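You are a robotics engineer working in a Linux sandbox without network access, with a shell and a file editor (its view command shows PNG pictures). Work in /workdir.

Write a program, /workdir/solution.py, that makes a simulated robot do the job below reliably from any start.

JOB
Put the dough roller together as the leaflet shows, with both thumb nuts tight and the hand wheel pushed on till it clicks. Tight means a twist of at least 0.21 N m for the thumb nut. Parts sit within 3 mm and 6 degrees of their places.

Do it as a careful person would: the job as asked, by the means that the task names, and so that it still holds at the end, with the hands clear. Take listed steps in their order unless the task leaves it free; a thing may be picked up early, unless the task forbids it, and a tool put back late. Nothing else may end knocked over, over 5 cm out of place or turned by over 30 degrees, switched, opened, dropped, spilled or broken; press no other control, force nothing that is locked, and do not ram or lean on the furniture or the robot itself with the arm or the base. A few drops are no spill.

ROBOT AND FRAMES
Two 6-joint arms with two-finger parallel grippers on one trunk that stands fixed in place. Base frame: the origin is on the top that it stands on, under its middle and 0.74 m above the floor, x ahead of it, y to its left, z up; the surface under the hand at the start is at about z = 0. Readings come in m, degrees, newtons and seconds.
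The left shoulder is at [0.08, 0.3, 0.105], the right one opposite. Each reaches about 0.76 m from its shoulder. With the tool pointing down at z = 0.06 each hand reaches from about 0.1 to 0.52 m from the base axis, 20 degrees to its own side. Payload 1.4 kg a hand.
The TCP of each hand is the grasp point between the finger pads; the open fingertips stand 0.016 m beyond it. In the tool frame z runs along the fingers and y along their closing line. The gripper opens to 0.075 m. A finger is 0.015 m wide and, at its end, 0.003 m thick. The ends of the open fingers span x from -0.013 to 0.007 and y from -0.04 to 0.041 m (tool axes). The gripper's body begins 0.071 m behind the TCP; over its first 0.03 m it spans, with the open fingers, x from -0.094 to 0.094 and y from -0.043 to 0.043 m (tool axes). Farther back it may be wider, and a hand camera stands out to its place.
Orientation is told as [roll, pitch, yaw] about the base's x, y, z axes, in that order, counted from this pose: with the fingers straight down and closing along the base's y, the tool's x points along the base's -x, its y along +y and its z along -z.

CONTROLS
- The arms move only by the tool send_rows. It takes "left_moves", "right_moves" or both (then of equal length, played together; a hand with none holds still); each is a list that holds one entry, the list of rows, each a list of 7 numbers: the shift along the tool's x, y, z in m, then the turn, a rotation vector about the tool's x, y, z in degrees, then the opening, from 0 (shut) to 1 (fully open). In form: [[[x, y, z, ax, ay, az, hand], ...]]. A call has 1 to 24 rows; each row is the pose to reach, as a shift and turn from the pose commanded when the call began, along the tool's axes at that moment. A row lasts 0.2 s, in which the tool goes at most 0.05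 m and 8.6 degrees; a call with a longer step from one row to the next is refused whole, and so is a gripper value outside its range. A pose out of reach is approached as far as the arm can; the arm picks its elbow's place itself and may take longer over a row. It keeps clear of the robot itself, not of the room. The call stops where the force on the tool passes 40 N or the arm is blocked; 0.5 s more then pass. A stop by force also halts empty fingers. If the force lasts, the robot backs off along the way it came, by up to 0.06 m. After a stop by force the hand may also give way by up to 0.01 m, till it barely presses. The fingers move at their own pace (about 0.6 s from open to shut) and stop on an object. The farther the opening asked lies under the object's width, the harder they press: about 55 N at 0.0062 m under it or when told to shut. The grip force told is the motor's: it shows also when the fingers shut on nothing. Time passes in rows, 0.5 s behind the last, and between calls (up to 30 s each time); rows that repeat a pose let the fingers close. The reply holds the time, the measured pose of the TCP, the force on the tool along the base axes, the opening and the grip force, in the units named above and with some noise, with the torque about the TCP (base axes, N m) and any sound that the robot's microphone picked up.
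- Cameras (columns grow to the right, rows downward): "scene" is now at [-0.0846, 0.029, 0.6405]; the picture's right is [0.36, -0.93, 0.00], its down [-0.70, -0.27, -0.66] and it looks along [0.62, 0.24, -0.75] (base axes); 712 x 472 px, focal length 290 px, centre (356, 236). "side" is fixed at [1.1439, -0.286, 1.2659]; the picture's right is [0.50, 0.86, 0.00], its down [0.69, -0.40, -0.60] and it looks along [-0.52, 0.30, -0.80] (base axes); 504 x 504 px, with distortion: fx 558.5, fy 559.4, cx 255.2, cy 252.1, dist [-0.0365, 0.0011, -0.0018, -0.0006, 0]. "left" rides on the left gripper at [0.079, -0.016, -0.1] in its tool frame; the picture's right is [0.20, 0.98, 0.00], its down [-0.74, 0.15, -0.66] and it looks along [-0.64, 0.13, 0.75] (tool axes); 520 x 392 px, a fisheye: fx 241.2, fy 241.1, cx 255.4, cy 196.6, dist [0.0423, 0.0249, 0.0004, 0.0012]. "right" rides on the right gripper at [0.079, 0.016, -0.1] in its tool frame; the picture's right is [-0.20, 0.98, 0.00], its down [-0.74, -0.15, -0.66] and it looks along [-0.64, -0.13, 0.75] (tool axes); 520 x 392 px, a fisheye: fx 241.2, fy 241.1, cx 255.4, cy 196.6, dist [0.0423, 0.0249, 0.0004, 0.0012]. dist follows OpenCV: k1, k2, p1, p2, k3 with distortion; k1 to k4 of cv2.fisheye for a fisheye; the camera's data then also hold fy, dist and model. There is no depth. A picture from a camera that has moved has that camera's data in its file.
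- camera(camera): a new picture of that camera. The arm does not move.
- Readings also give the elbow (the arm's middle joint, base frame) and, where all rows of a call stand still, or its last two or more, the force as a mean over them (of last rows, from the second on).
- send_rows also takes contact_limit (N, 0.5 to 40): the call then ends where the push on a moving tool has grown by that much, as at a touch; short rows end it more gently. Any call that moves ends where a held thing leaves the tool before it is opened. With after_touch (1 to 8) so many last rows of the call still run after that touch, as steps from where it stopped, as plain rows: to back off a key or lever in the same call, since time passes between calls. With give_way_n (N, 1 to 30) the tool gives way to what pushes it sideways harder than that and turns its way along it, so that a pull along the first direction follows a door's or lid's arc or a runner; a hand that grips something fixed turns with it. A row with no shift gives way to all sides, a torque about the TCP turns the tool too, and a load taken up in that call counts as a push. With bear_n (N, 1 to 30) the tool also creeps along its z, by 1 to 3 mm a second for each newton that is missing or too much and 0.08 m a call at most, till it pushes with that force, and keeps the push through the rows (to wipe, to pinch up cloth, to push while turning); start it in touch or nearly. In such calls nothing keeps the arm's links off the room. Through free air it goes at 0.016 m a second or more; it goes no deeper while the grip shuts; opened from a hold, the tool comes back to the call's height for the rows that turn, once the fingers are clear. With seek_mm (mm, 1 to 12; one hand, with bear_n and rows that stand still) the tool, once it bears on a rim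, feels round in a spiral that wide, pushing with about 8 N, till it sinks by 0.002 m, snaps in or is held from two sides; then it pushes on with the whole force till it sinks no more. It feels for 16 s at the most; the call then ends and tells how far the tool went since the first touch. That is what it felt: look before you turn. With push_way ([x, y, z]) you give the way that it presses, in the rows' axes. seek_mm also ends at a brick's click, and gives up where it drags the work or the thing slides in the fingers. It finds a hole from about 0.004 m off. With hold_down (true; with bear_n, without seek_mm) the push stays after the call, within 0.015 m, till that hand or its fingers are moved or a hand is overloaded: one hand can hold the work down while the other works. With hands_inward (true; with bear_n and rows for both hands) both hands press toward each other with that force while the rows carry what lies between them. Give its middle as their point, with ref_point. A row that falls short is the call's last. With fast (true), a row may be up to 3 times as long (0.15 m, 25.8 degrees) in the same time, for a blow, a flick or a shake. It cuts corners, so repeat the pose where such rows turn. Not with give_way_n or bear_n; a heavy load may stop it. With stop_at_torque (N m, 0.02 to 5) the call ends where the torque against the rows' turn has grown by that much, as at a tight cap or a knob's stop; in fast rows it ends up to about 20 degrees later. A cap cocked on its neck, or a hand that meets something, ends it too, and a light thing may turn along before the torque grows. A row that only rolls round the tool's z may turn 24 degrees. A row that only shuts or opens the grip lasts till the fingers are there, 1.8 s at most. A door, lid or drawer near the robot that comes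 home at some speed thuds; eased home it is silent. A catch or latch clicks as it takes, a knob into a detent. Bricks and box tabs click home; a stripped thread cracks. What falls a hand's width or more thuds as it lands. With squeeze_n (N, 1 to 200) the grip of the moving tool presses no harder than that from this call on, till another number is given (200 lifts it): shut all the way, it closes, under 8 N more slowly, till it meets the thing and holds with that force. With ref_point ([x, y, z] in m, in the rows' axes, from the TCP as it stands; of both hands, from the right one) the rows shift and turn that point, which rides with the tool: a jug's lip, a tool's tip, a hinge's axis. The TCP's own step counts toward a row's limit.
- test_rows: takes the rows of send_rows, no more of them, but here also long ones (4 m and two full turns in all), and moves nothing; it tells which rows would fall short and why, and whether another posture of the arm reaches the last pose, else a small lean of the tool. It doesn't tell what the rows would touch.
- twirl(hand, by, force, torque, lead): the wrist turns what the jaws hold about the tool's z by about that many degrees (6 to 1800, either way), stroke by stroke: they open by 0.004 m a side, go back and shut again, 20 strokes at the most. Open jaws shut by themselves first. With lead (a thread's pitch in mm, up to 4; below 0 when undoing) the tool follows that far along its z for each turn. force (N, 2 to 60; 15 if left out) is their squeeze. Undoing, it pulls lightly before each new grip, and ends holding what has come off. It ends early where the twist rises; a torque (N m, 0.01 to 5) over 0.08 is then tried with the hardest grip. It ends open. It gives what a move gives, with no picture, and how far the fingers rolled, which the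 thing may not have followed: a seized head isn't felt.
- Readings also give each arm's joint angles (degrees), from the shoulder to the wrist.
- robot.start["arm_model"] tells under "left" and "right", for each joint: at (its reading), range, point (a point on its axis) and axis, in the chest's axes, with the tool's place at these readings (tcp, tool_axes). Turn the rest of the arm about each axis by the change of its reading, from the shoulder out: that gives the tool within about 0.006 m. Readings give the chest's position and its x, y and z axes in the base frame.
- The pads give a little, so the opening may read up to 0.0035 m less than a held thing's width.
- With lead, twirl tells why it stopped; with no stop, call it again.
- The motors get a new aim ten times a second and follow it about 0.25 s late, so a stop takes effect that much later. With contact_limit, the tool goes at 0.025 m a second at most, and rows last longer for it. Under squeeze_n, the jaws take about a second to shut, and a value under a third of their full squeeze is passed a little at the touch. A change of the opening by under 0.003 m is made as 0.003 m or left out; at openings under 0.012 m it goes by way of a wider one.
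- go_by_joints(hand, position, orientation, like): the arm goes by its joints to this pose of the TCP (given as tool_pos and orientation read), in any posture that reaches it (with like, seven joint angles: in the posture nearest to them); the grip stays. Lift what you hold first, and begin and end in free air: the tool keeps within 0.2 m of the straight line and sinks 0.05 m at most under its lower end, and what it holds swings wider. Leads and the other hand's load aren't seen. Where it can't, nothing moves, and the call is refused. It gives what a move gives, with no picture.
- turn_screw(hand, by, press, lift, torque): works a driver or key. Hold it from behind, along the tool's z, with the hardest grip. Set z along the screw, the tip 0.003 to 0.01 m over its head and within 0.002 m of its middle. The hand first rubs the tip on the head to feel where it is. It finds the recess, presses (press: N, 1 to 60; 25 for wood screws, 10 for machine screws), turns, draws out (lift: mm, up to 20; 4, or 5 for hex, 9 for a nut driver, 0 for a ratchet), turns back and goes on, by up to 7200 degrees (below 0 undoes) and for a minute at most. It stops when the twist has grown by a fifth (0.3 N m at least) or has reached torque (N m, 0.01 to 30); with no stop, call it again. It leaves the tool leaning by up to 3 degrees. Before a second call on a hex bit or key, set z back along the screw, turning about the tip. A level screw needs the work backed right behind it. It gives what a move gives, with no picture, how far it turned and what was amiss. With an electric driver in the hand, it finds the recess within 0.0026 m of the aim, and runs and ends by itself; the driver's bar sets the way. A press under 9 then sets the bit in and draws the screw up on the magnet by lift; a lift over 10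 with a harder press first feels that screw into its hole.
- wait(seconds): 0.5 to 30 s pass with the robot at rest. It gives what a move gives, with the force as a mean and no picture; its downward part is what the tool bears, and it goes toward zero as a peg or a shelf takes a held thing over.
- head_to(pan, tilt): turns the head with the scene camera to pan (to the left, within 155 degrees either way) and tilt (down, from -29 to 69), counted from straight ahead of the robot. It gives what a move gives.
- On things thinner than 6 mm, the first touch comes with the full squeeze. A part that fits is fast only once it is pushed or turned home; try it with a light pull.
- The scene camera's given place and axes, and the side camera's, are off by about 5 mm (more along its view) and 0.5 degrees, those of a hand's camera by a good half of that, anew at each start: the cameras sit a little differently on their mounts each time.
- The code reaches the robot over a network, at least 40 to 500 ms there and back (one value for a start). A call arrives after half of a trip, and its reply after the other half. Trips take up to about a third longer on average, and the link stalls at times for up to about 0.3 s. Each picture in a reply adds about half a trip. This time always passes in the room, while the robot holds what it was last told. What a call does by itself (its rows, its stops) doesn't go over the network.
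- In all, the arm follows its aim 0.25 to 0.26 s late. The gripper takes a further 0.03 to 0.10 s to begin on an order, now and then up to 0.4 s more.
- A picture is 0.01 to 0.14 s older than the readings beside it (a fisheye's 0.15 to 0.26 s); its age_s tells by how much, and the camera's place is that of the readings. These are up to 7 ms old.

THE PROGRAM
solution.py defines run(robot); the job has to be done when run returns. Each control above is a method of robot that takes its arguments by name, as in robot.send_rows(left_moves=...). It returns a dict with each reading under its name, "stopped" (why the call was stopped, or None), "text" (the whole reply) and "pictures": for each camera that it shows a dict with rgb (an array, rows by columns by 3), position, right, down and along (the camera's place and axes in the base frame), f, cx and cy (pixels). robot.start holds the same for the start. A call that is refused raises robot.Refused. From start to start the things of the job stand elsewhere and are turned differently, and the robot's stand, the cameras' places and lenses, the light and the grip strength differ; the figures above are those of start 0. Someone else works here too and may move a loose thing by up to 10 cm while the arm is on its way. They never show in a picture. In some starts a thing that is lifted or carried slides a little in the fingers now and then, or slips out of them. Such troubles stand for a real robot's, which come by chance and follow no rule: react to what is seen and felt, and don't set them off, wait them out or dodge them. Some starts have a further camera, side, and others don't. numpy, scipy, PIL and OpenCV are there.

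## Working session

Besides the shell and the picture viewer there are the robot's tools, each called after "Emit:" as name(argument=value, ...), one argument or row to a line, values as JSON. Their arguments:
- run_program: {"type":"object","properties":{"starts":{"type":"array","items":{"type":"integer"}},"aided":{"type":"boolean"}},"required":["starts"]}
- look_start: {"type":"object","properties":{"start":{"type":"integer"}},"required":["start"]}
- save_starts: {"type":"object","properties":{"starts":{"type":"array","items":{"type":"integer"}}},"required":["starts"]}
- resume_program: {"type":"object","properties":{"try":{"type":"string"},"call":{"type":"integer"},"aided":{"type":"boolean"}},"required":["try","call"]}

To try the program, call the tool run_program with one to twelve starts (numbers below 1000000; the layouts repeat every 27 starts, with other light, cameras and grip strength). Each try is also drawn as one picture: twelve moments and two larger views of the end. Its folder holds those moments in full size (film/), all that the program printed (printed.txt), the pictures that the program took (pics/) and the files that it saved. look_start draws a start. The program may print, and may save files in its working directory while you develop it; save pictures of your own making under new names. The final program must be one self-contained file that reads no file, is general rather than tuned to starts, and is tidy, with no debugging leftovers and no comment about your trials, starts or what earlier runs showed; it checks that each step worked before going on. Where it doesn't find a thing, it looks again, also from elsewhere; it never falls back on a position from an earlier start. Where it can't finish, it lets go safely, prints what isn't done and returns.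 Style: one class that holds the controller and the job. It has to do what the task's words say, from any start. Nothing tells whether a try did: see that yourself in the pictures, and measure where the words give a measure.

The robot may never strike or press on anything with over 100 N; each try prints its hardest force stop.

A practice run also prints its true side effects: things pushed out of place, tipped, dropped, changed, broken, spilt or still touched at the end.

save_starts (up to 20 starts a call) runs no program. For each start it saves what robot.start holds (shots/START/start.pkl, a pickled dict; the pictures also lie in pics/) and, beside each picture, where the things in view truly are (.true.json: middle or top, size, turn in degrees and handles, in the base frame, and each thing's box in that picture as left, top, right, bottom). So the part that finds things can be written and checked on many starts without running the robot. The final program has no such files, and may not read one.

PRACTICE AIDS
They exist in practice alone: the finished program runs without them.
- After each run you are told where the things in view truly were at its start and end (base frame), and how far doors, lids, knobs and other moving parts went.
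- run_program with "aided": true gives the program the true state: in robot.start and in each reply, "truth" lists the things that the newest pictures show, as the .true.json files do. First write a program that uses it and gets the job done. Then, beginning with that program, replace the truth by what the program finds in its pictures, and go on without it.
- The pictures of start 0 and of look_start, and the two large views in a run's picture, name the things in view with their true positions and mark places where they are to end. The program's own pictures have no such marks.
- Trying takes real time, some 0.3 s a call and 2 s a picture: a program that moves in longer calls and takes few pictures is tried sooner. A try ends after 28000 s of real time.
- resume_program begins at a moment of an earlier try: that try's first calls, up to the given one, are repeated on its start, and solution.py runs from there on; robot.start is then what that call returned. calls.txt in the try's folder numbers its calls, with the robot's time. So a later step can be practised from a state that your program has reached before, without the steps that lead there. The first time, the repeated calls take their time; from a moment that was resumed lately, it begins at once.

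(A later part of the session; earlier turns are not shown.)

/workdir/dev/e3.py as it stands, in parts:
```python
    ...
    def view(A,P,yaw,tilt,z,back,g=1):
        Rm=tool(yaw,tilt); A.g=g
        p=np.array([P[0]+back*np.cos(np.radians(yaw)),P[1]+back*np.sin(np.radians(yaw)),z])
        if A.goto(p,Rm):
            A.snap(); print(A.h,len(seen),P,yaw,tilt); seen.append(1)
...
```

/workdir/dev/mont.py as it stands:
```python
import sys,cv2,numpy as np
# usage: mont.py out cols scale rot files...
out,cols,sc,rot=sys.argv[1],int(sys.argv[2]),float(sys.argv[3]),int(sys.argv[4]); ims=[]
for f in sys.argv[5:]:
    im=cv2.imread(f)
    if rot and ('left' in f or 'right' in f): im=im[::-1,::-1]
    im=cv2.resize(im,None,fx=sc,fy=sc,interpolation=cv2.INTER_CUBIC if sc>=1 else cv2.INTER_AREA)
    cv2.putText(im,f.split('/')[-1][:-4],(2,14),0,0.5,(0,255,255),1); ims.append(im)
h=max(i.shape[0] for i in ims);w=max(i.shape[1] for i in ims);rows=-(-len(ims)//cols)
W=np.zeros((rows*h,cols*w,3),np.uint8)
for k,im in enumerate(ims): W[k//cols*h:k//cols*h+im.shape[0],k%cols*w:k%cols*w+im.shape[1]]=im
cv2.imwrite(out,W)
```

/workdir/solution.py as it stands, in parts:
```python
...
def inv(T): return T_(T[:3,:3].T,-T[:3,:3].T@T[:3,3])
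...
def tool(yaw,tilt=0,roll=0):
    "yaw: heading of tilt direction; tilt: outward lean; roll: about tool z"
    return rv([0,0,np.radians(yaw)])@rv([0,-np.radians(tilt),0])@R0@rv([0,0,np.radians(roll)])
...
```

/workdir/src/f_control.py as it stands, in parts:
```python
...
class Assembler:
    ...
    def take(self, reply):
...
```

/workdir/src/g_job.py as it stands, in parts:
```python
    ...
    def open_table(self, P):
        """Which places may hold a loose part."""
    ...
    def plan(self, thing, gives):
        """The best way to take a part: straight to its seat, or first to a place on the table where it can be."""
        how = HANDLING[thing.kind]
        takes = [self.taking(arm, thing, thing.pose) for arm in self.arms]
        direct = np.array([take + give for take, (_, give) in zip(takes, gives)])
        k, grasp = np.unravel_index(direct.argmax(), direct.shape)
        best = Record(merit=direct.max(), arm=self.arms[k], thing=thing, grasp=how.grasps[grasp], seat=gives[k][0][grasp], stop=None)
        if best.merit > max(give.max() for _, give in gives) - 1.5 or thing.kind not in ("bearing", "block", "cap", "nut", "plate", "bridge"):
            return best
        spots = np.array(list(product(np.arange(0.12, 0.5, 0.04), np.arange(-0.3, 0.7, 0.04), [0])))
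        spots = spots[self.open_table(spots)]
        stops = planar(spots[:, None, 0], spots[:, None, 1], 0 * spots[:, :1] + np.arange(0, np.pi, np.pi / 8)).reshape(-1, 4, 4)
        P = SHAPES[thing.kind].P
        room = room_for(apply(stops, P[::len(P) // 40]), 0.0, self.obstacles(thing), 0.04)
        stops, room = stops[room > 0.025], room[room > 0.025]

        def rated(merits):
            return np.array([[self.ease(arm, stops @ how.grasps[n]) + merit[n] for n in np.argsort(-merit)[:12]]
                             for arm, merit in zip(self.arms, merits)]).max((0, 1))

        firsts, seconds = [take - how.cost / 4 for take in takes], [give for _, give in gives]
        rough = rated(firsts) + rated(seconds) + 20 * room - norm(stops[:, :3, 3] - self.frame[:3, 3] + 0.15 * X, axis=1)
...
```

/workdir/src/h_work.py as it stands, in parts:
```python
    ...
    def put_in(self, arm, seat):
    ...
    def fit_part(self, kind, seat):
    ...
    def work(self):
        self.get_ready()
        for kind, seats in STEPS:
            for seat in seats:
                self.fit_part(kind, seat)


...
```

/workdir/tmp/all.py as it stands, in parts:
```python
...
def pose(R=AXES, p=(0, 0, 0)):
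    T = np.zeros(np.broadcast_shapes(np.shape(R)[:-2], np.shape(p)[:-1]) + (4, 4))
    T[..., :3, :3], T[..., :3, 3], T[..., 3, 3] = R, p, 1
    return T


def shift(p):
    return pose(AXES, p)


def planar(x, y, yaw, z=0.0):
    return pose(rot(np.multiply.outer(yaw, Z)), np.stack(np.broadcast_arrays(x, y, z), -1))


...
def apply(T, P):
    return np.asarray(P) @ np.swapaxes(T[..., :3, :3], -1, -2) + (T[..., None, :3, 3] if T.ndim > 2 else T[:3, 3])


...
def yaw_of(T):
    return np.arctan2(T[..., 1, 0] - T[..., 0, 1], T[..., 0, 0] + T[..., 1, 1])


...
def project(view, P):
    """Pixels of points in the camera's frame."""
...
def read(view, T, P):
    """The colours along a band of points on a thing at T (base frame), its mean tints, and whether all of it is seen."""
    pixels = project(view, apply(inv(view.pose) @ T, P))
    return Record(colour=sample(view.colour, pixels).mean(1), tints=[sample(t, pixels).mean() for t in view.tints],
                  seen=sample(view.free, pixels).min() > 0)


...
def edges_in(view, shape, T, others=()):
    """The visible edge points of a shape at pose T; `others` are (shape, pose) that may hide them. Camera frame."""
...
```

```bash
cd /workdir; python3 - <<'E'
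s=open('/workdir/src/g_job.py').read()
a=s.index('        spots = np.array(list(product(np.arange(0.12');b=s.index('        P = SHAPES[thing.kind].P\n        room = room_for')
s=s[:a]+'''        spots = np.array(list(product(np.arange(0.12, 0.5, 0.04), np.arange(-0.3, 0.7, 0.04), np.arange(0, np.pi, np.pi / 8))))
        stops = planar(*spots[self.open_table(spots * [1, 1, 0])].T)
'''+s[b:]
open('/workdir/src/g_job.py','w').write(s)
E
python3 tmp/u15.py 0 1 3
```

```text
0 8s beari:L-0.7f15 beari:L-0.7f18 drive:?give-0.0 block:L-0.4f6 block:R-1.0f0 upper:?give-0.0 cap:L-1.9f15 cap:L-0.4f15 bridg:L-1.9f3 nut:L-0.2 nut:R-0.9 plate:L-1.3f3 plate:L-inf(give-1.0 take-inf) wheel:R-1.2
1 8s beari:L-0.7f15 beari:R-0.9f15 drive:L-0.1 block:L-0.4f6 block:R-1.4f0 upper:L-0.0 cap:L-2.6f15 cap:R-0.8f15 bridg:L-1.8f3 nut:L-0.2 nut:L-0.3 plate:L-1.8f3 plate:L-inf(give-1.0 take-inf) wheel:R-1.2
3 8s beari:L-0.7f15 beari:R-0.9f15 drive:L-0.1 block:L-0.4f6 block:L-0.9f0 upper:L-0.0 cap:L-2.0f15 cap:L-0.5f15 bridg:L-1.5f3 nut:L-0.2 nut:L-0.2 plate:L-1.5f3 plate:R-2.6>L-1.0f3 wheel:R-1.2
```

```bash
cd /workdir; cat > dev/harness.py <<'E'


# ================= dev harness
import pickle, base64, time, traceback, functools
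np.set_printoptions(suppress=True, linewidth=200, precision=2)
MMDEG = np.array([1e3] * 3 + [180 / np.pi] * 3)
LOG = Record(calls=0, depth=0, view=None, drawn=[], t0=time.time(), parts=0, A=None)
COLS = [(0, 255, 0), (0, 255, 255), (255, 0, 255), (255, 255, 0)]


def say(*a):
    print("%4d" % LOG.calls + "  " * LOG.depth, *a, flush=True)


class Counted:
    def __init__(self, robot):
        self.r, self.start, self.Refused = robot, robot.start, robot.Refused

    def __getattr__(self, name):
        def call(**k):
            out = getattr(self.r, name)(**k)
            LOG.calls += 1
            if out.get("stopped"):
                say("STOPPED", name, out["stopped"])
            if "out of reach" in out.get("text", ""):
                say("REACH", [l for l in out["text"].splitlines() if "out of reach" in l])
            for l in out.get("text", "").splitlines():
                if "sound" in l.lower() or "heard" in l.lower() or "microphone" in l.lower() or "left the" in l:
                    say("SOUND", l)
            return out
        return call


def overlay(view, shape, T, col):
    if LOG.view is not view.rgb:
        LOG.view, LOG.im = view.rgb, cv2.resize(view.rgb, None, fx=2, fy=2, interpolation=cv2.INTER_CUBIC)
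    P = edges_in(view, shape, T)[0]
    if len(P):
        for u in (project(view, apply(T, P)) + .5) * 2 - .5:
            cv2.circle(LOG.im, (int(round(u[0])), int(round(u[1]))), 0, COLS[col], -1)
    cv2.imwrite("o%04d.jpg" % LOG.calls, (LOG.im[::-1, ::-1] if view.fisheye else LOG.im)[..., ::-1], [1, 88])


def traced(name, before=None, after=None):
    f = getattr(Assembler, name)

    def g(self, *a, **k):
        memo = before(self, *a, **k) if before else None
        LOG.depth += 1
        try:
            out = f(self, *a, **k)
        finally:
            LOG.depth -= 1
        if after:
            after(self, out, memo, *a, **k)
        return out
    setattr(Assembler, name, g)


def dump(A, tag):
    kinds = {id(s): k for k, s in SHAPES.items()}
    d = {k: v for k, v in vars(A).items() if k not in ("robot", "reply", "fixtures")}
    d["fixtures"] = [(kinds.get(id(s)) or s, T) for s, T in A.fixtures]
    pickle.dump((LOG.calls, d, LOG.extra), open("s%04d_%s.pkl" % (LOG.calls, tag.replace(" ", "")), "wb"))


_fit = fit
def fit(*a, **k):
    LOG.fit = _fit(*a, **k)
    return LOG.fit


def force(A, arm):
    return "F %s w %.1f" % (np.round(A.reply[arm.name + "_ft_force"], 0), arm.width * 1e3)


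def a_sight(A, out, memo, arm, view, shape, T, doubt):
    kind = next((k for k, s in SHAPES.items() if s is shape), "?")
    say("sight", arm.name, kind, "q %.2f n %d" % (LOG.fit.quality, LOG.fit.support), None if out is None else gap(T, out) * MMDEG,
        "err", np.degrees(arm.error[:6]), arm.error[6:] * 1e3)
    overlay(view, shape, inv(view.pose) @ (T if out is None else out), 2 * (out is None))


def a_held(A, out, memo, arm, view):
    say("held", out, "q %.2f n %d" % (LOG.fit.quality, LOG.fit.support), gap(memo, arm.held.grip) * MMDEG)
    overlay(Record(**vars(view) | {"free": view.whole}), SHAPES[arm.held.kind], inv(arm.mount) @ arm.held.grip, 1)


def a_follow(A, out, memo, arm, path, *a, **k):
    if VERBOSE:
        say("follow", arm.name, len(path), "moved", np.degrees(path[-1] - memo), "miss", np.degrees(arm.q - path[-1]), force(A, arm))


def b_part(A, kind, seat):
    LOG.extra = None
    dump(A, kind)
    if LOG.parts >= PARTS:
        raise KeyboardInterrupt
    LOG.parts += 1
    say("=====", kind, seat[:3, 3] * 1e3, "clock", A.reply["clock"], "real %.0f" % (time.time() - LOG.t0))


def b_pick(A, p):
    say("pick", p.arm.name, p.thing.kind, "at", p.thing.pose[:3, 3] * 1e3, "yaw %.0f" % np.degrees(yaw_of(p.thing.pose)), "merit %.2f" % p.merit,
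        "z", p.grasp[:3, 2], "stop", None if p.stop is None else p.stop[:2, 3])


def b_put(A, arm, seat):
    LOG.extra = (arm.name, seat)
    dump(A, "put")
    say("put_in")


def a_down(A, out, memo, arm, seat):
    say("let_down", out, "at", gap(arm.frame @ seat, A.tool(arm) @ arm.held.grip) * MMDEG if arm.held else None, force(A, arm))


traced("sight", None, a_sight)
traced("sight_held", lambda A, arm, view: arm.held.grip, a_held)
traced("follow", lambda A, arm, *a, **k: arm.q, a_follow)
traced("fit_part", b_part)
traced("pick", b_pick, lambda A, out, m, p: say("picked", out, force(A, p.arm)))
traced("put_in", b_put, lambda A, out, m, *a: say("put", out))
traced("put_down", lambda A, *a: say("put_down"))
traced("let_go", lambda A, *a: say("let_go"))
traced("let_down", lambda A, arm, seat: say("let_down from", gap(arm.frame @ seat, A.tool(arm) @ arm.held.grip) * MMDEG), a_down)
traced("trim", lambda A, arm, T, point, *a: gap(A.tool(arm) @ shift(point), T @ shift(point)) * MMDEG,
       lambda A, out, m, arm, T, point, *a: say("trim", out, m, "->", gap(A.tool(arm) @ shift(point), T @ shift(point)) * MMDEG))
traced("route", None, lambda A, out, m, arm, goal: say("route", arm.name, len(out), "to", np.degrees(goal).round(0)))
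traced("survey", None, lambda A, *a, **k: say("known", [(t.kind, *(t.pose[:2, 3] * 1e3).round().astype(int).tolist()) for t in A.things]))


def run(robot):
    A = LOG.A = Assembler(Counted(robot))
    try:
        if RESUME:
            LOG.calls, d, extra = pickle.loads(base64.b64decode(RESUME))
            d["fixtures"] = [(SHAPES[s] if isinstance(s, str) else s, T) for s, T in d["fixtures"]]
            vars(A).update(d)
            A.get_ready = lambda: None
            if "left_tool_pos" in robot.start:
                A.take(robot.start)
            else:
                A.take(A.robot.wait(seconds=0.5))
            script(A, extra)
        else:
            A.work()
    except KeyboardInterrupt:
        say("dev stop")
    except Exception:
        traceback.print_exc(file=__import__("sys").stdout)
    LOG.extra = None
    dump(A, "end")
    say("lead", [np.degrees(a.lead) for a in A.arms], "clock", A.reply["clock"], "real %.0f" % (time.time() - LOG.t0))


def script(A, extra):
    if extra:
        A.put_in(next(a for a in A.arms if a.name == extra[0]), extra[1])
    A.work()
E
cat > dev/build.py <<'E'
"""python3 dev/build.py [parts=N] [resume=state.pkl] [script=file] [v=1] | final"""
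import sys,glob,base64
o=dict(a.split('=') for a in sys.argv[1:] if '=' in a)
s=''.join(open(f).read() for f in sorted(glob.glob('/workdir/src/*.py')))
if 'final' not in sys.argv:
    s+=open('/workdir/dev/harness.py').read()
    s+='\nPARTS, VERBOSE, RESUME = %s, %s, %r\n'%(o.get('parts',99),o.get('v',0),base64.b64encode(open(glob.glob(o['resume'])[0],'rb').read()).decode() if 'resume' in o else None)
    if 'script' in o: s+=open(o['script']).read()
compile(s,'s','exec');open('/workdir/solution.py','w').write(s)
E
python3 - <<'E'
s=open('/workdir/src/h_work.py').read()
s=s.replace('''            for seat in seats:
                self.fit_part(kind, seat)''','''            for seat in seats[sum(t.kind == kind for t in self.fitted):]:
                self.fit_part(kind, seat)''')
open('/workdir/src/h_work.py','w').write(s)
E
python3 dev/build.py parts=3 v=1
```

```text
(no output)
```

Emit:
run_program(
  starts=[0],
)

```text
start 0: the program ran to its end; ended at 298 s after 111 calls; force stops 0; side effects: none; picture: runs/012_start0/film.png
truly, at the start (base frame, m): 
truly, at the end (base frame, m): 
   known [('wheel', 506, -45), ('plate', 302, 31), ('plate', 630, 4), ('block', 152, 196), ('block', 306, -183), ('cap', 232, -50), ('cap', 357, -49), ('nut', 563, -244), ('nut', 455, 47), ('bridge', 325, 708)]
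 102   route left 1 to [  0. -15. 100.  70.   0.   0.]
 103   follow left 1 moved [84.7   0.35  0.01 -0.87  1.67 -0.82] miss [-0.18  0.34 -0.61 -0.82  0.86 -1.15] F [ 4. -0.  4.] w 32.1
 104   known [('wheel', 506, -45), ('plate', 302, 31), ('plate', 630, 4), ('block', 152, 196), ('block', 306, -183), ('cap', 232, -50), ('cap', 357, -49), ('nut', 563, -244), ('nut', 455, 47), ('bridge', 325, 708)]
 104   route left 1 to [ 75. -15. 100.  70.   0.   0.]
 105   follow left 1 moved [75.18 -0.34  0.61  0.82 -0.86  1.15] miss [ 0.3  -0.45  0.49  0.15 -0.07  0.37] F [-1. -4. -5.] w 32.1
 105   route right 1 to [-30. -15. 100.  70.   0.   0.]
 106   follow right 1 moved [45.29  0.18  0.93  0.    0.8   0.62] miss [-0.05  0.4   0.02  0.27  0.08  0.05] F [ 0.  0. -1.] w 75.0
 107   known [('wheel', 506, -45), ('plate', 302, 31), ('plate', 630, 4), ('block', 152, 196), ('block', 306, -183), ('cap', 232, -50), ('cap', 357, -49), ('nut', 563, -244), ('nut', 455, 47), ('bridge', 325, 708)]
 107   route right 2 to [115. -15. 100.  70.   0.   0.]
 109     REACH ["right hand out of reach, approached as far as the arm can: row 2 (row 2: the arm would meet the robot's body; short by 0.004 m and 1.0 degrees)"]
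 110   follow right 2 moved [145.05  -0.4   -0.02  -0.27  -0.08  -0.05] miss [ 0.2  -0.44 -0.76 -0.91  0.2  -0.  ] F [-0.  0. -1.] w 75.0
 111   known [('wheel', 506, -45), ('plate', 302, 31), ('plate', 630, 4), ('block', 152, 196), ('block', 306, -183), ('cap', 232, -50), ('cap', 357, -49), ('nut', 563, -244), ('nut', 455, 47), ('bridge', 325, 708)]
Traceback (most recent call last):
  File "solution.py", line 1449, in run
    A.work()
    ~~~~~~^^
  File "solution.py", line 1298, in work
    self.fit_part(kind, seat)
    ~~~~~~~~~~~~~^^^^^^^^^^^^
  File "solution.py", line 1353, in g
    out = f(self, *a, **k)
  File "solution.py", line 1280, in fit_part
    self.search(kind)
    ~~~~~~~~~~~^^^^^^
  File "solution.py", line 1049, in search
    raise Trouble(f"no {kind} was found")
<run_path>.Trouble: no drive roller was found
 111 lead [array([[-0.58, -1.  , -1.23, -1.63, -1.08, -0.6 ],
       [ 0.53,  0.75,  0.64,  1.19,  0.64,  0.58]]), array([[-0.3 , -0.84, -0.8 , -1.07, -0.5 , -0.55],
       [ 0.51,  0.98,  0.59,  1.2 ,  0.67,  0.78]])] clock 297.8 real 565
```

```bash
cd /workdir; cut -c1-230 runs/012_start0/printed.txt | head -150; ls runs/012_start0
```

```text
   0 sight left frame q 0.82 n 1669 [ 0.08  0.2  -0.01  0.05  0.01 -0.07] err [ 0.78 -0.67  0.65 -4.56 -1.45  0.11] [-11.25   2.04]
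   1 sight right frame q 0.32 n 44 None err [0. 0. 0. 0. 0. 0.] [0. 0.]
   2 route left 2 to [ 75. -15. 100.  70.   0.   0.]
   3 follow left 2 moved [ 75.73 -39.83  24.2   -9.95   1.31   0.83] miss [-0.14 -0.72  0.51 -0.19  1.06 -0.13] F [-0. -3. -1.] w 75.0
   3 route right 1 to [-75. -15. 100.  70.   0.   0.]
   4 follow right 1 moved [-75.58 -40.59  25.96 -10.96  -0.91  -0.98] miss [-0.14 -0.67  0.85 -0.38 -0.74 -0.13] F [-0.  1. -1.] w 75.0
   4 ===== bearing [  0. 116.  47.] clock 14.9 real 22
   4   route left 1 to [ 75. -15. 100.  70.   0.   0.]
   5   follow left 1 moved [ 0.14  0.72 -0.51  0.19 -1.06  0.13] miss [-0.11  0.27  0.53 -0.1   0.18  0.26] F [-0. -0. -1.] w 75.0
   7   known [('wheel', 506, -45), ('plate', 302, 31), ('plate', 630, 4), ('block', 152, 196), ('block', 306, -183), ('cap', 232, -50), ('cap', 357, -49), ('bearing', 222, -142), ('bearing', 371, -152), ('nut', 563, -244), ('nut',
   7   pick left bearing at [ 221.93 -142.17   -2.89] yaw -61 merit -0.65 z [ 0.26  0.   -0.97] stop None
   7     route left 2 to [-70.  45.  55.  70.   3.  -7.]
   9     follow left 2 moved [-144.41   59.42  -45.69    0.24    3.23   -7.7 ] miss [-0.47 -0.14 -0.73  1.42  0.52 -0.15] F [-3.  3. -1.] w 75.0
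  10     sight left bearing q 0.81 n 156 [ 1.61  1.79  1.09 -0.22 -0.1   0.2 ] err [ 0.75 -0.4   0.47 -4.46 -1.46  0.09] [-11.96   2.16]
  11     follow left 2 moved [ 0.83 -0.8   8.66 -8.85 -0.53  0.29] miss [-0.06  0.53  0.3   0.27  0.11  0.27] F [ 2. -7.  2.] w 45.0
  12       follow left 1 moved [ 0.   -0.7   0.   -0.51  0.   -0.22] miss [ 0.08  0.64  0.08 -0.41 -0.03 -0.07] F [ 2. -5.  1.] w 45.0
  13       follow left 1 moved [ 0.   -0.68  0.    0.32 -0.12  0.  ] miss [ 0.11  0.73 -0.12  0.13 -0.03  0.  ] F [ 1. -5.  1.] w 45.0
  13     trim False [ 1.17 -3.19  5.74 -1.1  -0.24  0.29] -> [-0.41 -1.31  5.34 -0.52 -0.28 -0.14]
  14     follow left 1 moved [-0.13 -0.05  3.48 -4.02  0.07  0.02] miss [-0.01  0.04 -0.11  0.07  0.02 -0.05] F [ 2. -5.  2.] w 45.0
  14     trim True [-0.03  0.19 -0.18  0.    0.   -0.04] -> [-0.03  0.19 -0.18  0.    0.   -0.04]
  16     follow left 3 moved [  0.    -0.36 -10.76  11.12  -0.     0.  ] miss [ 0.03  0.46  0.45  0.18 -0.06  0.1 ] F [ 1. -3. -0.] w 25.0
  16   picked True F [ 1. -3. -0.] w 25.0
  16   put_in
  16     route left 2 to [12. 15. 75. 80. -1.  9.]
  18     follow left 2 moved [ 81.16 -29.68  18.74  10.17  -4.22  16.11] miss [ 0.3   0.27  0.28  0.71 -0.07  0.03] F [-1.  0. -2.] w 25.0
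  19     held True q 0.88 n 176 [ 0.47  0.13 -1.65 -0.17  0.97  0.25]
  19     sight left frame q 0.84 n 1239 [-0.13 -0.68 -0.59  0.03  0.06 -0.06] err [ 0.68 -0.09 -0.1  -4.25 -1.52 -0.06] [-13.41   3.79]
  20       follow left 1 moved [ 0.   -1.3   4.67 -4.67 -1.14  0.  ] miss [-0.05  0.56  0.19 -0.1   0.12  0.03] F [ 1. -0. -2.] w 25.0
  21       follow left 1 moved [ 0.   -0.69  0.   -0.17  0.   -0.14] miss [-0.06  0.18  0.13  0.05 -0.03 -0.13] F [3. 1. 0.] w 25.0
  22       follow left 1 moved [0.   0.   0.   0.   0.   0.57] miss [ 0.05  0.09 -0.09  0.01 -0.02  0.06] F [-1.  1. -1.] w 25.0
  23       follow left 1 moved [ 0.   -0.22  0.    0.    0.   -0.27] miss [-0.02  0.19  0.07 -0.04  0.06 -0.04] F [4. 2. 0.] w 25.0
  23     trim False [  4.51  -2.86 -13.83   0.46  -3.09  -0.09] -> [ 0.24 -0.03  0.68  1.13 -1.74  0.34]
  24     held True q 0.90 n 179 [ 0.12 -0.04 -0.25  0.15  0.06 -0.03]
  24     sight left frame q 0.83 n 1237 [-0.12 -0.66 -0.49  0.01  0.05 -0.05] err [ 0.68  0.03 -0.33 -4.15 -1.53 -0.09] [-14.02   4.2 ]
  25       follow left 1 moved [ 0.    0.    0.    0.    0.   -0.33] miss [ 0.03  0.13 -0.19  0.16 -0.04  0.07] F [ 1. -0.  0.] w 25.0
  26       follow left 1 moved [ 0.    0.    0.    0.    0.   -0.14] miss [ 0.08 -0.14  0.19 -0.17  0.06 -0.27] F [ 1.  1. -1.] w 25.0
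  27       follow left 1 moved [ 0.    0.    0.    0.   -0.33  0.59] miss [ 0.01  0.07 -0.09  0.08 -0.01  0.21] F [ 0. -1. -0.] w 25.0
  28       follow left 1 moved [ 0.    0.    0.    0.    0.   -0.18] miss [-0.02 -0.01 -0.01  0.01  0.04 -0.04] F [-1. -0. -2.] w 25.0
  28     trim False [ 0.46 -0.37  0.19  1.29 -1.78  0.33] -> [ 0.36  0.01  0.08  1.59 -1.76  0.22]
  29     held True q 0.87 n 175 [ 0.04 -0.03 -0.05  0.06 -0.05 -0.03]
  29     sight left frame q 0.83 n 1254 [-0.12  0.08 -0.4   0.04  0.06  0.01] err [ 0.67  0.04 -0.38 -4.14 -1.55 -0.1 ] [-14.16   4.29]
  30       follow left 1 moved [0.   0.   0.   0.   0.   0.62] miss [-0.01  0.01  0.01 -0.01 -0.04  0.16] F [-0. -1. -1.] w 25.0
  31       follow left 1 moved [ 0.    0.    0.    0.    0.22 -0.55] miss [-0.01 -0.04  0.05 -0.03 -0.13  0.05] F [ 2.  1. -1.] w 25.0
  32       follow left 1 moved [0.   0.   0.   0.   0.   0.34] miss [ 0.05  0.05 -0.06  0.03 -0.08  0.1 ] F [ 0.  1. -1.] w 25.0
  33       follow left 1 moved [ 0.    0.    0.    0.    0.   -0.11] miss [-0.07 -0.03  0.03 -0.02  0.05 -0.16] F [ 0.  0. -1.] w 25.0
  33     trim False [ 0.29  0.69  0.06  1.69 -1.68  0.27] -> [ 0.3   0.56  0.17  1.55 -1.69  0.74]
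  34     held True q 0.88 n 176 [-0.05  0.02  0.05 -0.   -0.06  0.05]
  34     sight left frame q 0.83 n 1252 [-0.18 -0.11 -0.39  0.03  0.04 -0.03] err [ 0.67  0.06 -0.43 -4.12 -1.56 -0.12] [-14.28   4.41]
  35       follow left 1 moved [ 0.    0.    0.    0.    0.18 -0.33] miss [-0.05  0.04 -0.09  0.06 -0.22 -0.01] F [ 0.  0. -1.] w 25.0
  36       follow left 1 moved [0.   0.   0.   0.   0.31 0.  ] miss [ 0.09  0.   -0.    0.   -0.3  -0.01] F [-1.  1. -2.] w 25.0
  37       follow left 1 moved [0.   0.   0.   0.   0.   0.38] miss [-0.04 -0.07  0.15 -0.09  0.05 -0.12] F [ 0.  0. -1.] w 25.0
  38       follow left 1 moved [0.   0.   0.   0.   0.   0.19] miss [ 0.07  0.03 -0.04  0.03 -0.08  0.27] F [ 1. -0. -1.] w 25.0
  38     trim False [ 0.24  0.3   0.09  1.53 -1.64  0.73] -> [ 0.34 -0.23  0.19  1.5  -1.64  1.03]
  39     held True q 0.89 n 178 [-0.01 -0.02  0.01 -0.    0.07 -0.03]
  39     sight left frame q 0.83 n 1250 [-0.11 -0.02 -0.31 -0.01  0.03  0.01] err [ 0.66  0.08 -0.46 -4.1  -1.56 -0.12] [-14.35   4.44]
  40       follow left 1 moved [ 0.    0.    0.    0.    0.   -0.18] miss [-0.11 -0.01 -0.01  0.    0.07 -0.22] F [-2.  0. -2.] w 25.0
  41       follow left 1 moved [ 0.    0.    0.    0.    0.31 -0.32] miss [ 0.04 -0.02  0.05 -0.03 -0.28  0.16] F [ 2. -0. -1.] w 25.0
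  42       follow left 1 moved [0.   0.   0.   0.   0.16 0.  ] miss [-0.    0.   -0.03  0.03 -0.18  0.09] F [-1. -0. -2.] w 25.0
  43       follow left 1 moved [ 0.    0.    0.    0.    0.22 -0.23] miss [-0.01 -0.01  0.01 -0.01 -0.2   0.12] F [-1. -1. -1.] w 25.0
  43     trim False [ 0.27 -0.02  0.08  1.45 -1.71  1.06] -> [ 0.26  0.62 -0.03  1.51 -1.7   0.56]
  43     let_down from [-0.8  -0.72 94.92 -1.29  0.69 -0.55]
  44       follow left 1 moved [0.   2.42 0.   0.   0.   0.  ] miss [-0.01  0.09 -0.37  0.31 -0.11  0.05] F [-1.  0. -2.] w 25.0
  45       follow left 4 moved [ -0.52  -3.71  19.49 -19.23   1.47  -0.8 ] miss [-0.01  0.19 -0.44  0.27 -0.23 -0.1 ] F [0. 0. 1.] w 25.0
  45     let_down True at [ 1.08 -0.68 18.9  -0.25 -0.03  0.03] F [0. 0. 1.] w 25.0
  45     let_go
  48       follow left 3 moved [ -0.    -0.32 -10.98  11.31   0.    -0.  ] miss [-0.11 -0.08 -0.22 -0.01  0.06 -0.01] F [-3. -0. -2.] w 32.1
  48   put True
  48 ===== bearing [   0. -116.   47.] clock 114.3 real 235
  48   pick left bearing at [ 371.39 -151.75   -2.1 ] yaw -47 merit -0.84 z [ 0.5   0.   -0.87] stop None
  48     route left 3 to [-56.  50.  48.  57.   6.  -7.]
  50     follow left 3 moved [-67.53  37.87 -39.65 -11.9    6.83 -15.59] miss [-0.29 -0.69  0.22  0.29 -0.28  0.57] F [ 3. -7.  3.] w 74.8
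  51     sight left bearing q 0.91 n 193 [-1.1   2.25  1.32 -0.26 -0.29  0.53] err [ 0.71  0.14 -0.51 -4.07 -1.58 -0.07] [-14.48   4.08]
  52     follow left 2 moved [ 0.24 -1.21  9.78 -8.78  0.64 -1.04] miss [ 0.04  0.67 -0.52  0.44 -0.4  -0.  ] F [ 3. -4. -0.] w 45.7
  53       follow left 1 moved [ 0.   -0.41  0.    0.    0.28  0.  ] miss [ 0.03  0.46 -0.09  0.04 -0.29  0.03] F [-1.  1. -1.] w 45.7
  54       follow left 1 moved [ 0.   -0.41  0.    0.    0.21  0.  ] miss [-0.07  0.4   0.01  0.   -0.18 -0.06] F [-1.  1. -1.] w 45.7
  54     trim False [ 0.94  0.12  3.87 -0.28 -0.62  0.16] -> [ 1.15  0.43  3.87 -0.28 -0.62  0.16]
  55     follow left 1 moved [-0.   -0.27  4.37 -4.69  0.38  0.03] miss [ 0.04  0.16 -1.23  0.77 -0.24 -0.03] F [ 1. -2.  0.] w 45.7
  56       follow left 1 moved [0.   0.43 0.   0.32 0.12 0.  ] miss [-0.03 -0.18  0.11  0.03 -0.14  0.01] F [-1.  3. -1.] w 45.7
  56     trim True [-1.01  2.02 -4.57  0.38 -0.01  0.05] -> [ 0.66  0.3  -1.08 -0.19 -0.42  0.1 ]
  58     follow left 3 moved [ -0.     0.05 -11.46  11.41  -0.    -0.  ] miss [ 0.02  0.42  1.6  -0.11 -0.05  0.08] F [-2.  2. -4.] w 25.0
  58   picked True F [-2.  2. -4.] w 25.0
  58   put_in
  58     route left 2 to [-28.  11.  83.  65.  16. -27.]
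  59     follow left 2 moved [ 28.03 -39.13  32.19   8.77  10.4  -19.6 ] miss [-0.07  0.82 -0.93  1.65 -0.29  0.35] F [ 4. -2.  2.] w 25.0
  60     held True q 0.91 n 179 [-0.71  0.24 -0.05  0.15 -0.83  0.36]
  60     sight left frame q 0.80 n 1260 [ 0.25  0.43 -0.29 -0.01  0.01  0.08] err [ 0.7   0.32 -0.76 -4.   -1.57 -0.07] [-15.27   3.9 ]
  61       follow left 1 moved [ 0.   -0.4   3.28 -3.24  0.76 -0.99] miss [-0.02  0.28  0.24  0.45 -0.41  0.01] F [-0.  0. -2.] w 25.0
  62       follow left 1 moved [ 0.   -0.42  0.   -0.74  0.46  0.  ] miss [ 0.    0.27  0.13  0.28 -0.5   0.02] F [ 4. -1.  1.] w 25.0
  63       follow left 1 moved [ 0.   -0.35  0.   -0.41  0.49  0.  ] miss [ 0.06  0.41 -0.08 -0.03 -0.08 -0.04] F [ 2. -0. -0.] w 25.0
  64       follow left 1 moved [ 0.   -0.41  0.    0.    0.    0.11] miss [-0.02  0.41 -0.02  0.03  0.01 -0.13] F [-0.  0. -3.] w 25.0
  64     trim False [  3.02   0.49 -12.25  -1.16  -1.52   0.96] -> [-0.6   0.38  1.38 -1.1  -0.9  -0.27]
  65     held True q 0.88 n 173 [ 0.08 -0.15 -0.31  0.16 -0.33  0.04]
  65     sight left frame q 0.79 n 1227 [ 0.02  0.44 -0.12 -0.01  0.04  0.08] err [ 0.64  0.35 -0.81 -4.   -1.55 -0.11] [-15.48   4.14]
  66       follow left 1 moved [ 0.   -0.31  0.    0.    0.    0.49] miss [-0.08  0.33  0.02 -0.02  0.07 -0.2 ] F [ 0.  0. -1.] w 25.0
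  67       follow left 1 moved [ 0.   -0.34  0.    0.    0.17  0.  ] miss [ 0.01  0.33  0.01 -0.01 -0.18  0.01] F [ 3. -2.  0.] w 25.0
  68       follow left 1 moved [ 0.   -0.32  0.    0.    0.    0.37] miss [-0.03  0.29  0.04 -0.04 -0.   -0.12] F [ 1. -1. -1.] w 25.0
  69       follow left 1 moved [ 0.   -0.33  0.    0.    0.2  -0.18] miss [ 0.15  0.31  0.04 -0.03 -0.23  0.05] F [ 2. -0. -1.] w 25.0
  69     trim False [-0.35  0.75  1.26 -1.   -0.51 -0.15] -> [-0.47 -0.02  1.47 -1.2  -0.49  0.16]
  70     held True q 0.88 n 174 [ 0.05 -0.05 -0.03  0.18  0.01 -0.11]
  70     sight left frame q 0.80 n 1237 [ 0.02  0.6  -0.16 -0.    0.02  0.09] err [ 0.62  0.39 -0.88 -3.98 -1.55 -0.11] [-15.7    4.13]
  70     trim True [-0.38  0.41  1.35 -0.98 -0.5   0.18] -> [-0.38  0.41  1.35 -0.98 -0.5   0.18]
  70     let_down from [-0.08 -0.15 93.55  0.56 -0.32 -0.18]
  71       follow left 1 moved [0.   1.95 0.   0.   0.   0.  ] miss [-0.17 -0.01 -0.08  0.14  0.11  0.06] F [ 0. -1. -1.] w 25.0
  72       follow left 4 moved [  0.53  -1.61  16.84 -17.17  -0.77  -0.18] miss [-0.11  0.07  0.03 -0.14  0.22 -0.1 ] F [ 0.  2. -0.] w 25.0
  72     let_down True at [ 0.37 -0.34 17.65  0.11 -0.13  0.07] F [ 0.  2. -0.] w 25.0
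  72     let_go
  75       follow left 3 moved [  0.    -0.75 -10.49  11.24  -0.     0.  ] miss [ 0.05  0.64 -0.03 -0.34  0.07 -0.02] F [ 1. -0. -2.] w 32.1
  75   put True
  75 ===== drive roller [ 0.  0. 67.] clock 178.6 real 370
  75   route left 2 to [ 75. -15. 100.  70.   0.   0.]
  76   follow left 2 moved [102.62 -26.37   8.18  13.25 -16.23  27.76] miss [ 0.23 -0.45 -0.05  0.5  -0.1   0.21] F [-1. -2. -1.] w 32.1
  78   known [('wheel', 506, -45), ('plate', 302, 31), ('plate', 630, 4), ('block', 152, 196), ('block', 306, -183), ('cap', 232, -50), ('cap', 357, -49), ('nut', 563, -244), ('nut', 455, 47)]
  78   route left 1 to [ 35. -15. 100.  70.   0.   0.]
  79   follow left 1 moved [-40.21   0.44   0.06  -0.5    0.09  -0.19] miss [ 0.18  0.84 -0.02 -0.72 -0.19 -0.02] F [ 1.  1. -1.] w 32.1
  80   known [('wheel', 506, -45), ('plate', 302, 31), ('plate', 630, 4), ('block', 152, 196), ('block', 306, -183), ('cap', 232, -50), ('cap', 357, -49), ('nut', 563, -244), ('nut', 455, 47), ('bridge', 325, 708)]
  80   route left 1 to [ 75. -15. 100.  70.   0.   0.]
  81   follow left 1 moved [39.82 -0.84  0.02  0.72  0.19  0.02] miss [-0.22 -0.66  0.72 -0.05  0.65 -0.75] F [-2. -4. -5.] w 32.1
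  83   known [('wheel', 506, -45), ('plate', 302, 31), ('plate', 630, 4), ('block', 152, 196), ('block', 306, -183), ('cap', 232, -50), ('cap', 357, -49), ('nut', 563, -244), ('nut', 455, 47), ('bridge', 325, 708)]
  83   route left 1 to [-40. -15. 100.  70.   0.   0.]
  84   follow left 1 moved [-114.75    0.66   -0.72    0.05   -0.66    0.77] miss [-0.24  0.84 -0.79  0.36 -1.29  0.42] F [ 3. -2.  3.] w 32.1
  85   known [('wheel', 506, -45), ('plate', 302, 31), ('plate', 630, 4), ('block', 152, 196), ('block', 306, -183), ('cap', 232, -50), ('cap', 357, -49), ('nut', 563, -244), ('nut', 455, 47), ('bridge', 325, 708)]
  85   route left 1 to [ 75. -15. 100.  70.   0.   0.]
  86   follow left 1 moved [115.24  -0.84   0.79  -0.36   1.29  -0.42] miss [-0.07 -0.7   1.02 -0.7   1.36 -0.97] F [-1. -4. -5.] w 32.1
  86   route right 1 to [ 20. -15. 100.  70.   0.   0.]
  87   follow right 1 moved [95.17  0.66 -0.85  0.39  0.63  0.15] miss [-0.34  0.33  1.02 -0.16  1.17  0.52] F [ 0. -0. -1.] w 75.0
  88   known [('wheel', 506, -45), ('plate', 302, 31), ('plate', 630, 4), ('block', 152, 196), ('block', 306, -183), ('cap', 232, -50), ('cap', 357, -49), ('nut', 563, -244), ('nut', 455, 47), ('bridge', 325, 708)]
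  88   route right 1 to [-75. -15. 100.  70.   0.   0.]
  89   follow right 1 moved [-94.66  -0.33  -1.02   0.16  -1.17  -0.52] miss [-0.12 -0.23 -0.77  0.49 -0.83 -0.56] F [-1.  1.  0.] w 75.0
  89   route left 1 to [ 75. -15. 100.  70.   0.   0.]
  90   follow left 1 moved [ 0.03  0.68 -0.98  0.69 -1.2   0.84] miss [-0.05  0.02  0.47 -0.29  0.39 -0.41] F [-1.  1.  0.] w 32.1
  92   known [('wheel', 506, -45), ('plate', 302, 31), ('plate', 630, 4), ('block', 152, 196), ('block', 306, -183), ('cap', 232, -50), ('cap', 357, -49), ('nut', 563, -244), ('nut', 455, 47), ('bridge', 325, 708)]
  92   route left 1 to [ 75. -15. 100.  70.   0.   0.]
  93   follow left 1 moved [ 0.03 -0.02 -0.48  0.29 -0.38  0.39] miss [ 0.08  0.02  0.28 -0.1   0.31 -0.02] F [ 1. -1. -1.] w 32.1
  94   known [('wheel', 506, -45), ('plate', 302, 31), ('plate', 630, 4), ('block', 152, 196), ('block', 306, -183), ('cap', 232, -50), ('cap', 357, -49), ('nut', 563, -244), ('nut', 455, 47), ('bridge', 325, 708)]
  94   route right 1 to [ 65. -15. 100.  70.   0.   0.]
  96   follow right 1 moved [140.08   0.23   0.74  -0.47   0.89   0.44] miss [ 0.37  0.75  0.9  -0.58  1.15  0.79] F [0. 2. 1.] w 75.0
  97   known [('wheel', 506, -45), ('plate', 302, 31), ('plate', 630, 4), ('block', 152, 196), ('block', 306, -183), ('cap', 232, -50), ('cap', 357, -49), ('nut', 563, -244), ('nut', 455, 47), ('bridge', 325, 708)]
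  97   route right 1 to [-75. -15. 100.  70.   0.   0.]
  99   follow right 1 moved [-140.37   -0.75   -0.9     0.58   -1.15   -0.79] miss [-0.29 -0.17 -0.96  0.02 -0.9  -0.62] F [-0. -2.  3.] w 75.0
  99   route left 1 to [-85. -15. 100.  70.   0.   0.]
 101   follow left 1 moved [-160.09   -0.01   -0.29    0.1    -0.35    0.1 ] miss [ 0.3  -0.35 -0.01  0.87 -1.67  0.82] F [-0.  2. -1.] w 32.1
 102   known [('wheel', 506, -45), ('plate', 302, 31), ('plate', 630, 4), ('block', 152, 196), ('block', 306, -183), ('cap', 232, -50), ('cap', 357, -49), ('nut', 563, -244), ('nut', 455, 47), ('bridge', 325, 708)]
 102   route left 1 to [  0. -15. 100.  70.   0.   0.]
 103   follow left 1 moved [84.7   0.35  0.01 -0.87  1.67 -0.82] miss [-0.18  0.34 -0.61 -0.82  0.86 -1.15] F [ 4. -0.  4.] w 32.1
 104   known [('wheel', 506, -45), ('plate', 302, 31), ('plate', 630, 4), ('block', 152, 196), ('block', 306, -183), ('cap', 232, -50), ('cap', 357, -49), ('nut', 563, -244), ('nut', 455, 47), ('bridge', 325, 708)]
 104   route left 1 to [ 75. -15. 100.  70.   0.   0.]
 105   follow left 1 moved [75.18 -0.34  0.61  0.82 -0.86  1.15] miss [ 0.3  -0.45  0.49  0.15 -0.07  0.37] F [-1. -4. -5.] w 32.1
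 105   route right 1 to [-30. -15. 100.  70.   0.   0.]
 106   follow right 1 moved [45.29  0.18  0.93  0.    0.8   0.62] miss [-0.05  0.4   0.02  0.27  0.08  0.05] F [ 0.  0. -1.] w 75.0
 107   known [('wheel', 506, -45), ('plate', 302, 31), ('plate', 630, 4), ('block', 152, 196), ('block', 306, -183), ('cap', 232, -50), ('cap', 357, -49), ('nut', 563, -244), ('nut', 455, 47), ('bridge', 325, 708)]
calls.txt
film
film.png
o0000.jpg
o0001.jpg
o0010.jpg
o0019.jpg
o0024.jpg
o0029.jpg
o0034.jpg
o0039.jpg
o0051.jpg
o0060.jpg
o0065.jpg
o0070.jpg
pics
printed.txt
s0004_bearing.pkl
s0016_put.pkl
s0048_bearing.pkl
s0058_put.pkl
s0075_driveroller.pkl
s0111_end.pkl
solution.py
```

View /workdir/runs/012_start0/film.png

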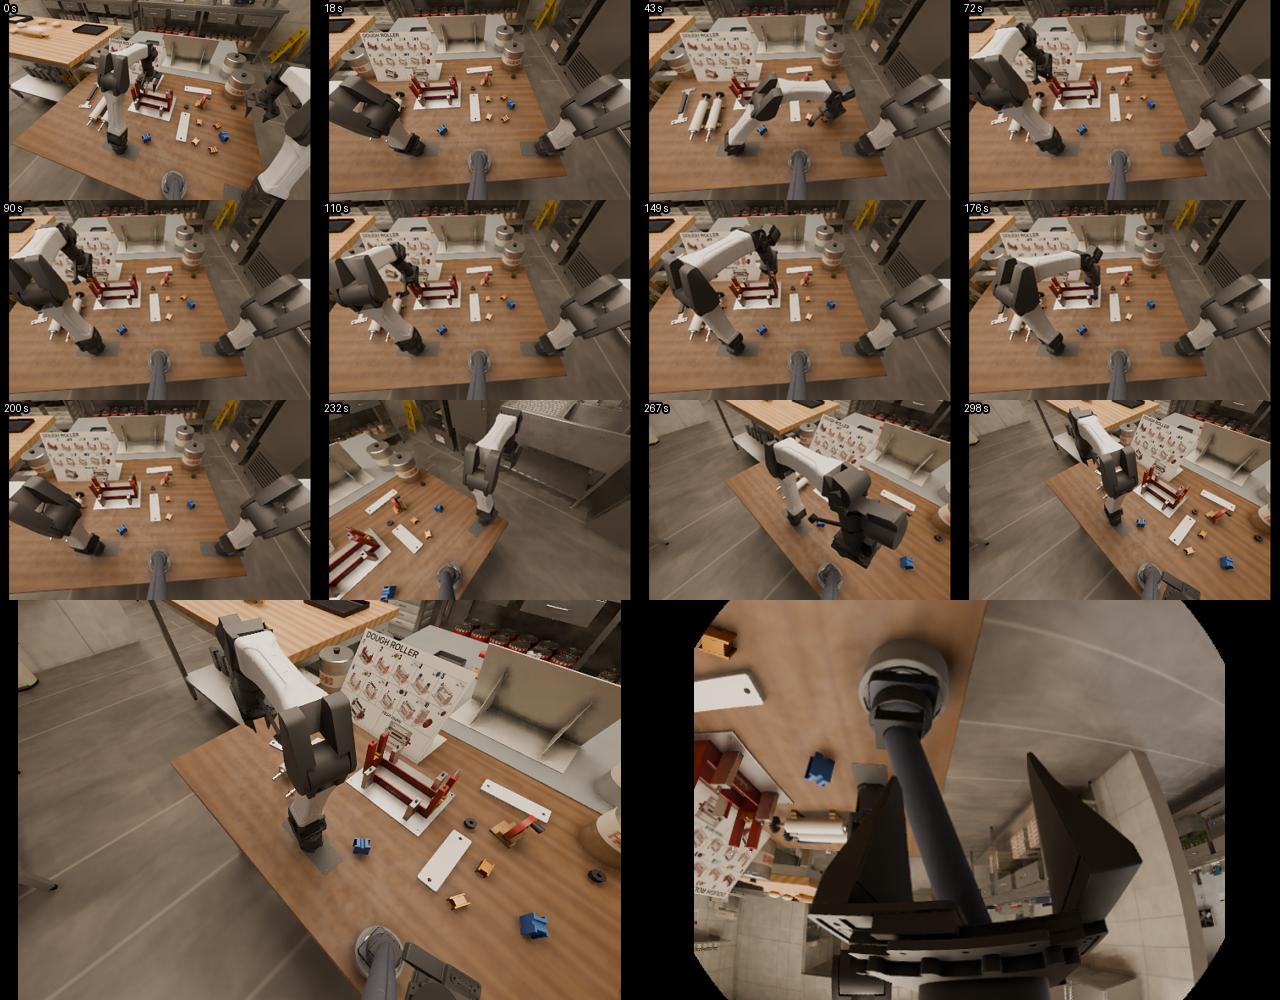

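```bash
cd /workdir; R=runs/012_start0; python3 dev/mont.py tmp/a.png 2 0.75 0 $R/o0010.jpg $R/o0039.jpg $R/o0051.jpg $R/o0070.jpg; ls $R/pics | grep png | tr '\n' ' '; python3 dev/mont.py tmp/b.png 3 1 180 $R/pics/080_left.png $R/pics/085_left.png $R/pics/094_left.png $R/pics/104_left.png $R/pics/088_right.png $R/pics/107_right.png
```

```text
000_left.png 000_right.png 000_scene.png 000_side.png 009_scene.png 013_left.png 025_left.png 031_left.png 038_left.png 044_left.png 050_left.png 066_left.png 078_left.png 084_left.png 090_left.png 100_scene.png 102_left.png 106_scene.png 108_left.png 112_right.png 117_scene.png 119_left.png 122_right.png 129_left.png 131_left.png 135_right.png 140_right.png [ WARN:0@0.009] global loadsave.cpp:275 findDecoder imread_('runs/012_start0/pics/080_left.png'): can't open/read file: check file path/integrity
Traceback (most recent call last):
  File "/workdir/dev/mont.py", line 6, in <module>
    if rot and ('left' in f or 'right' in f): im=im[::-1,::-1]
                                                 ~~^^^^^^^^^^^
TypeError: 'NoneType' object is not subscriptable
```

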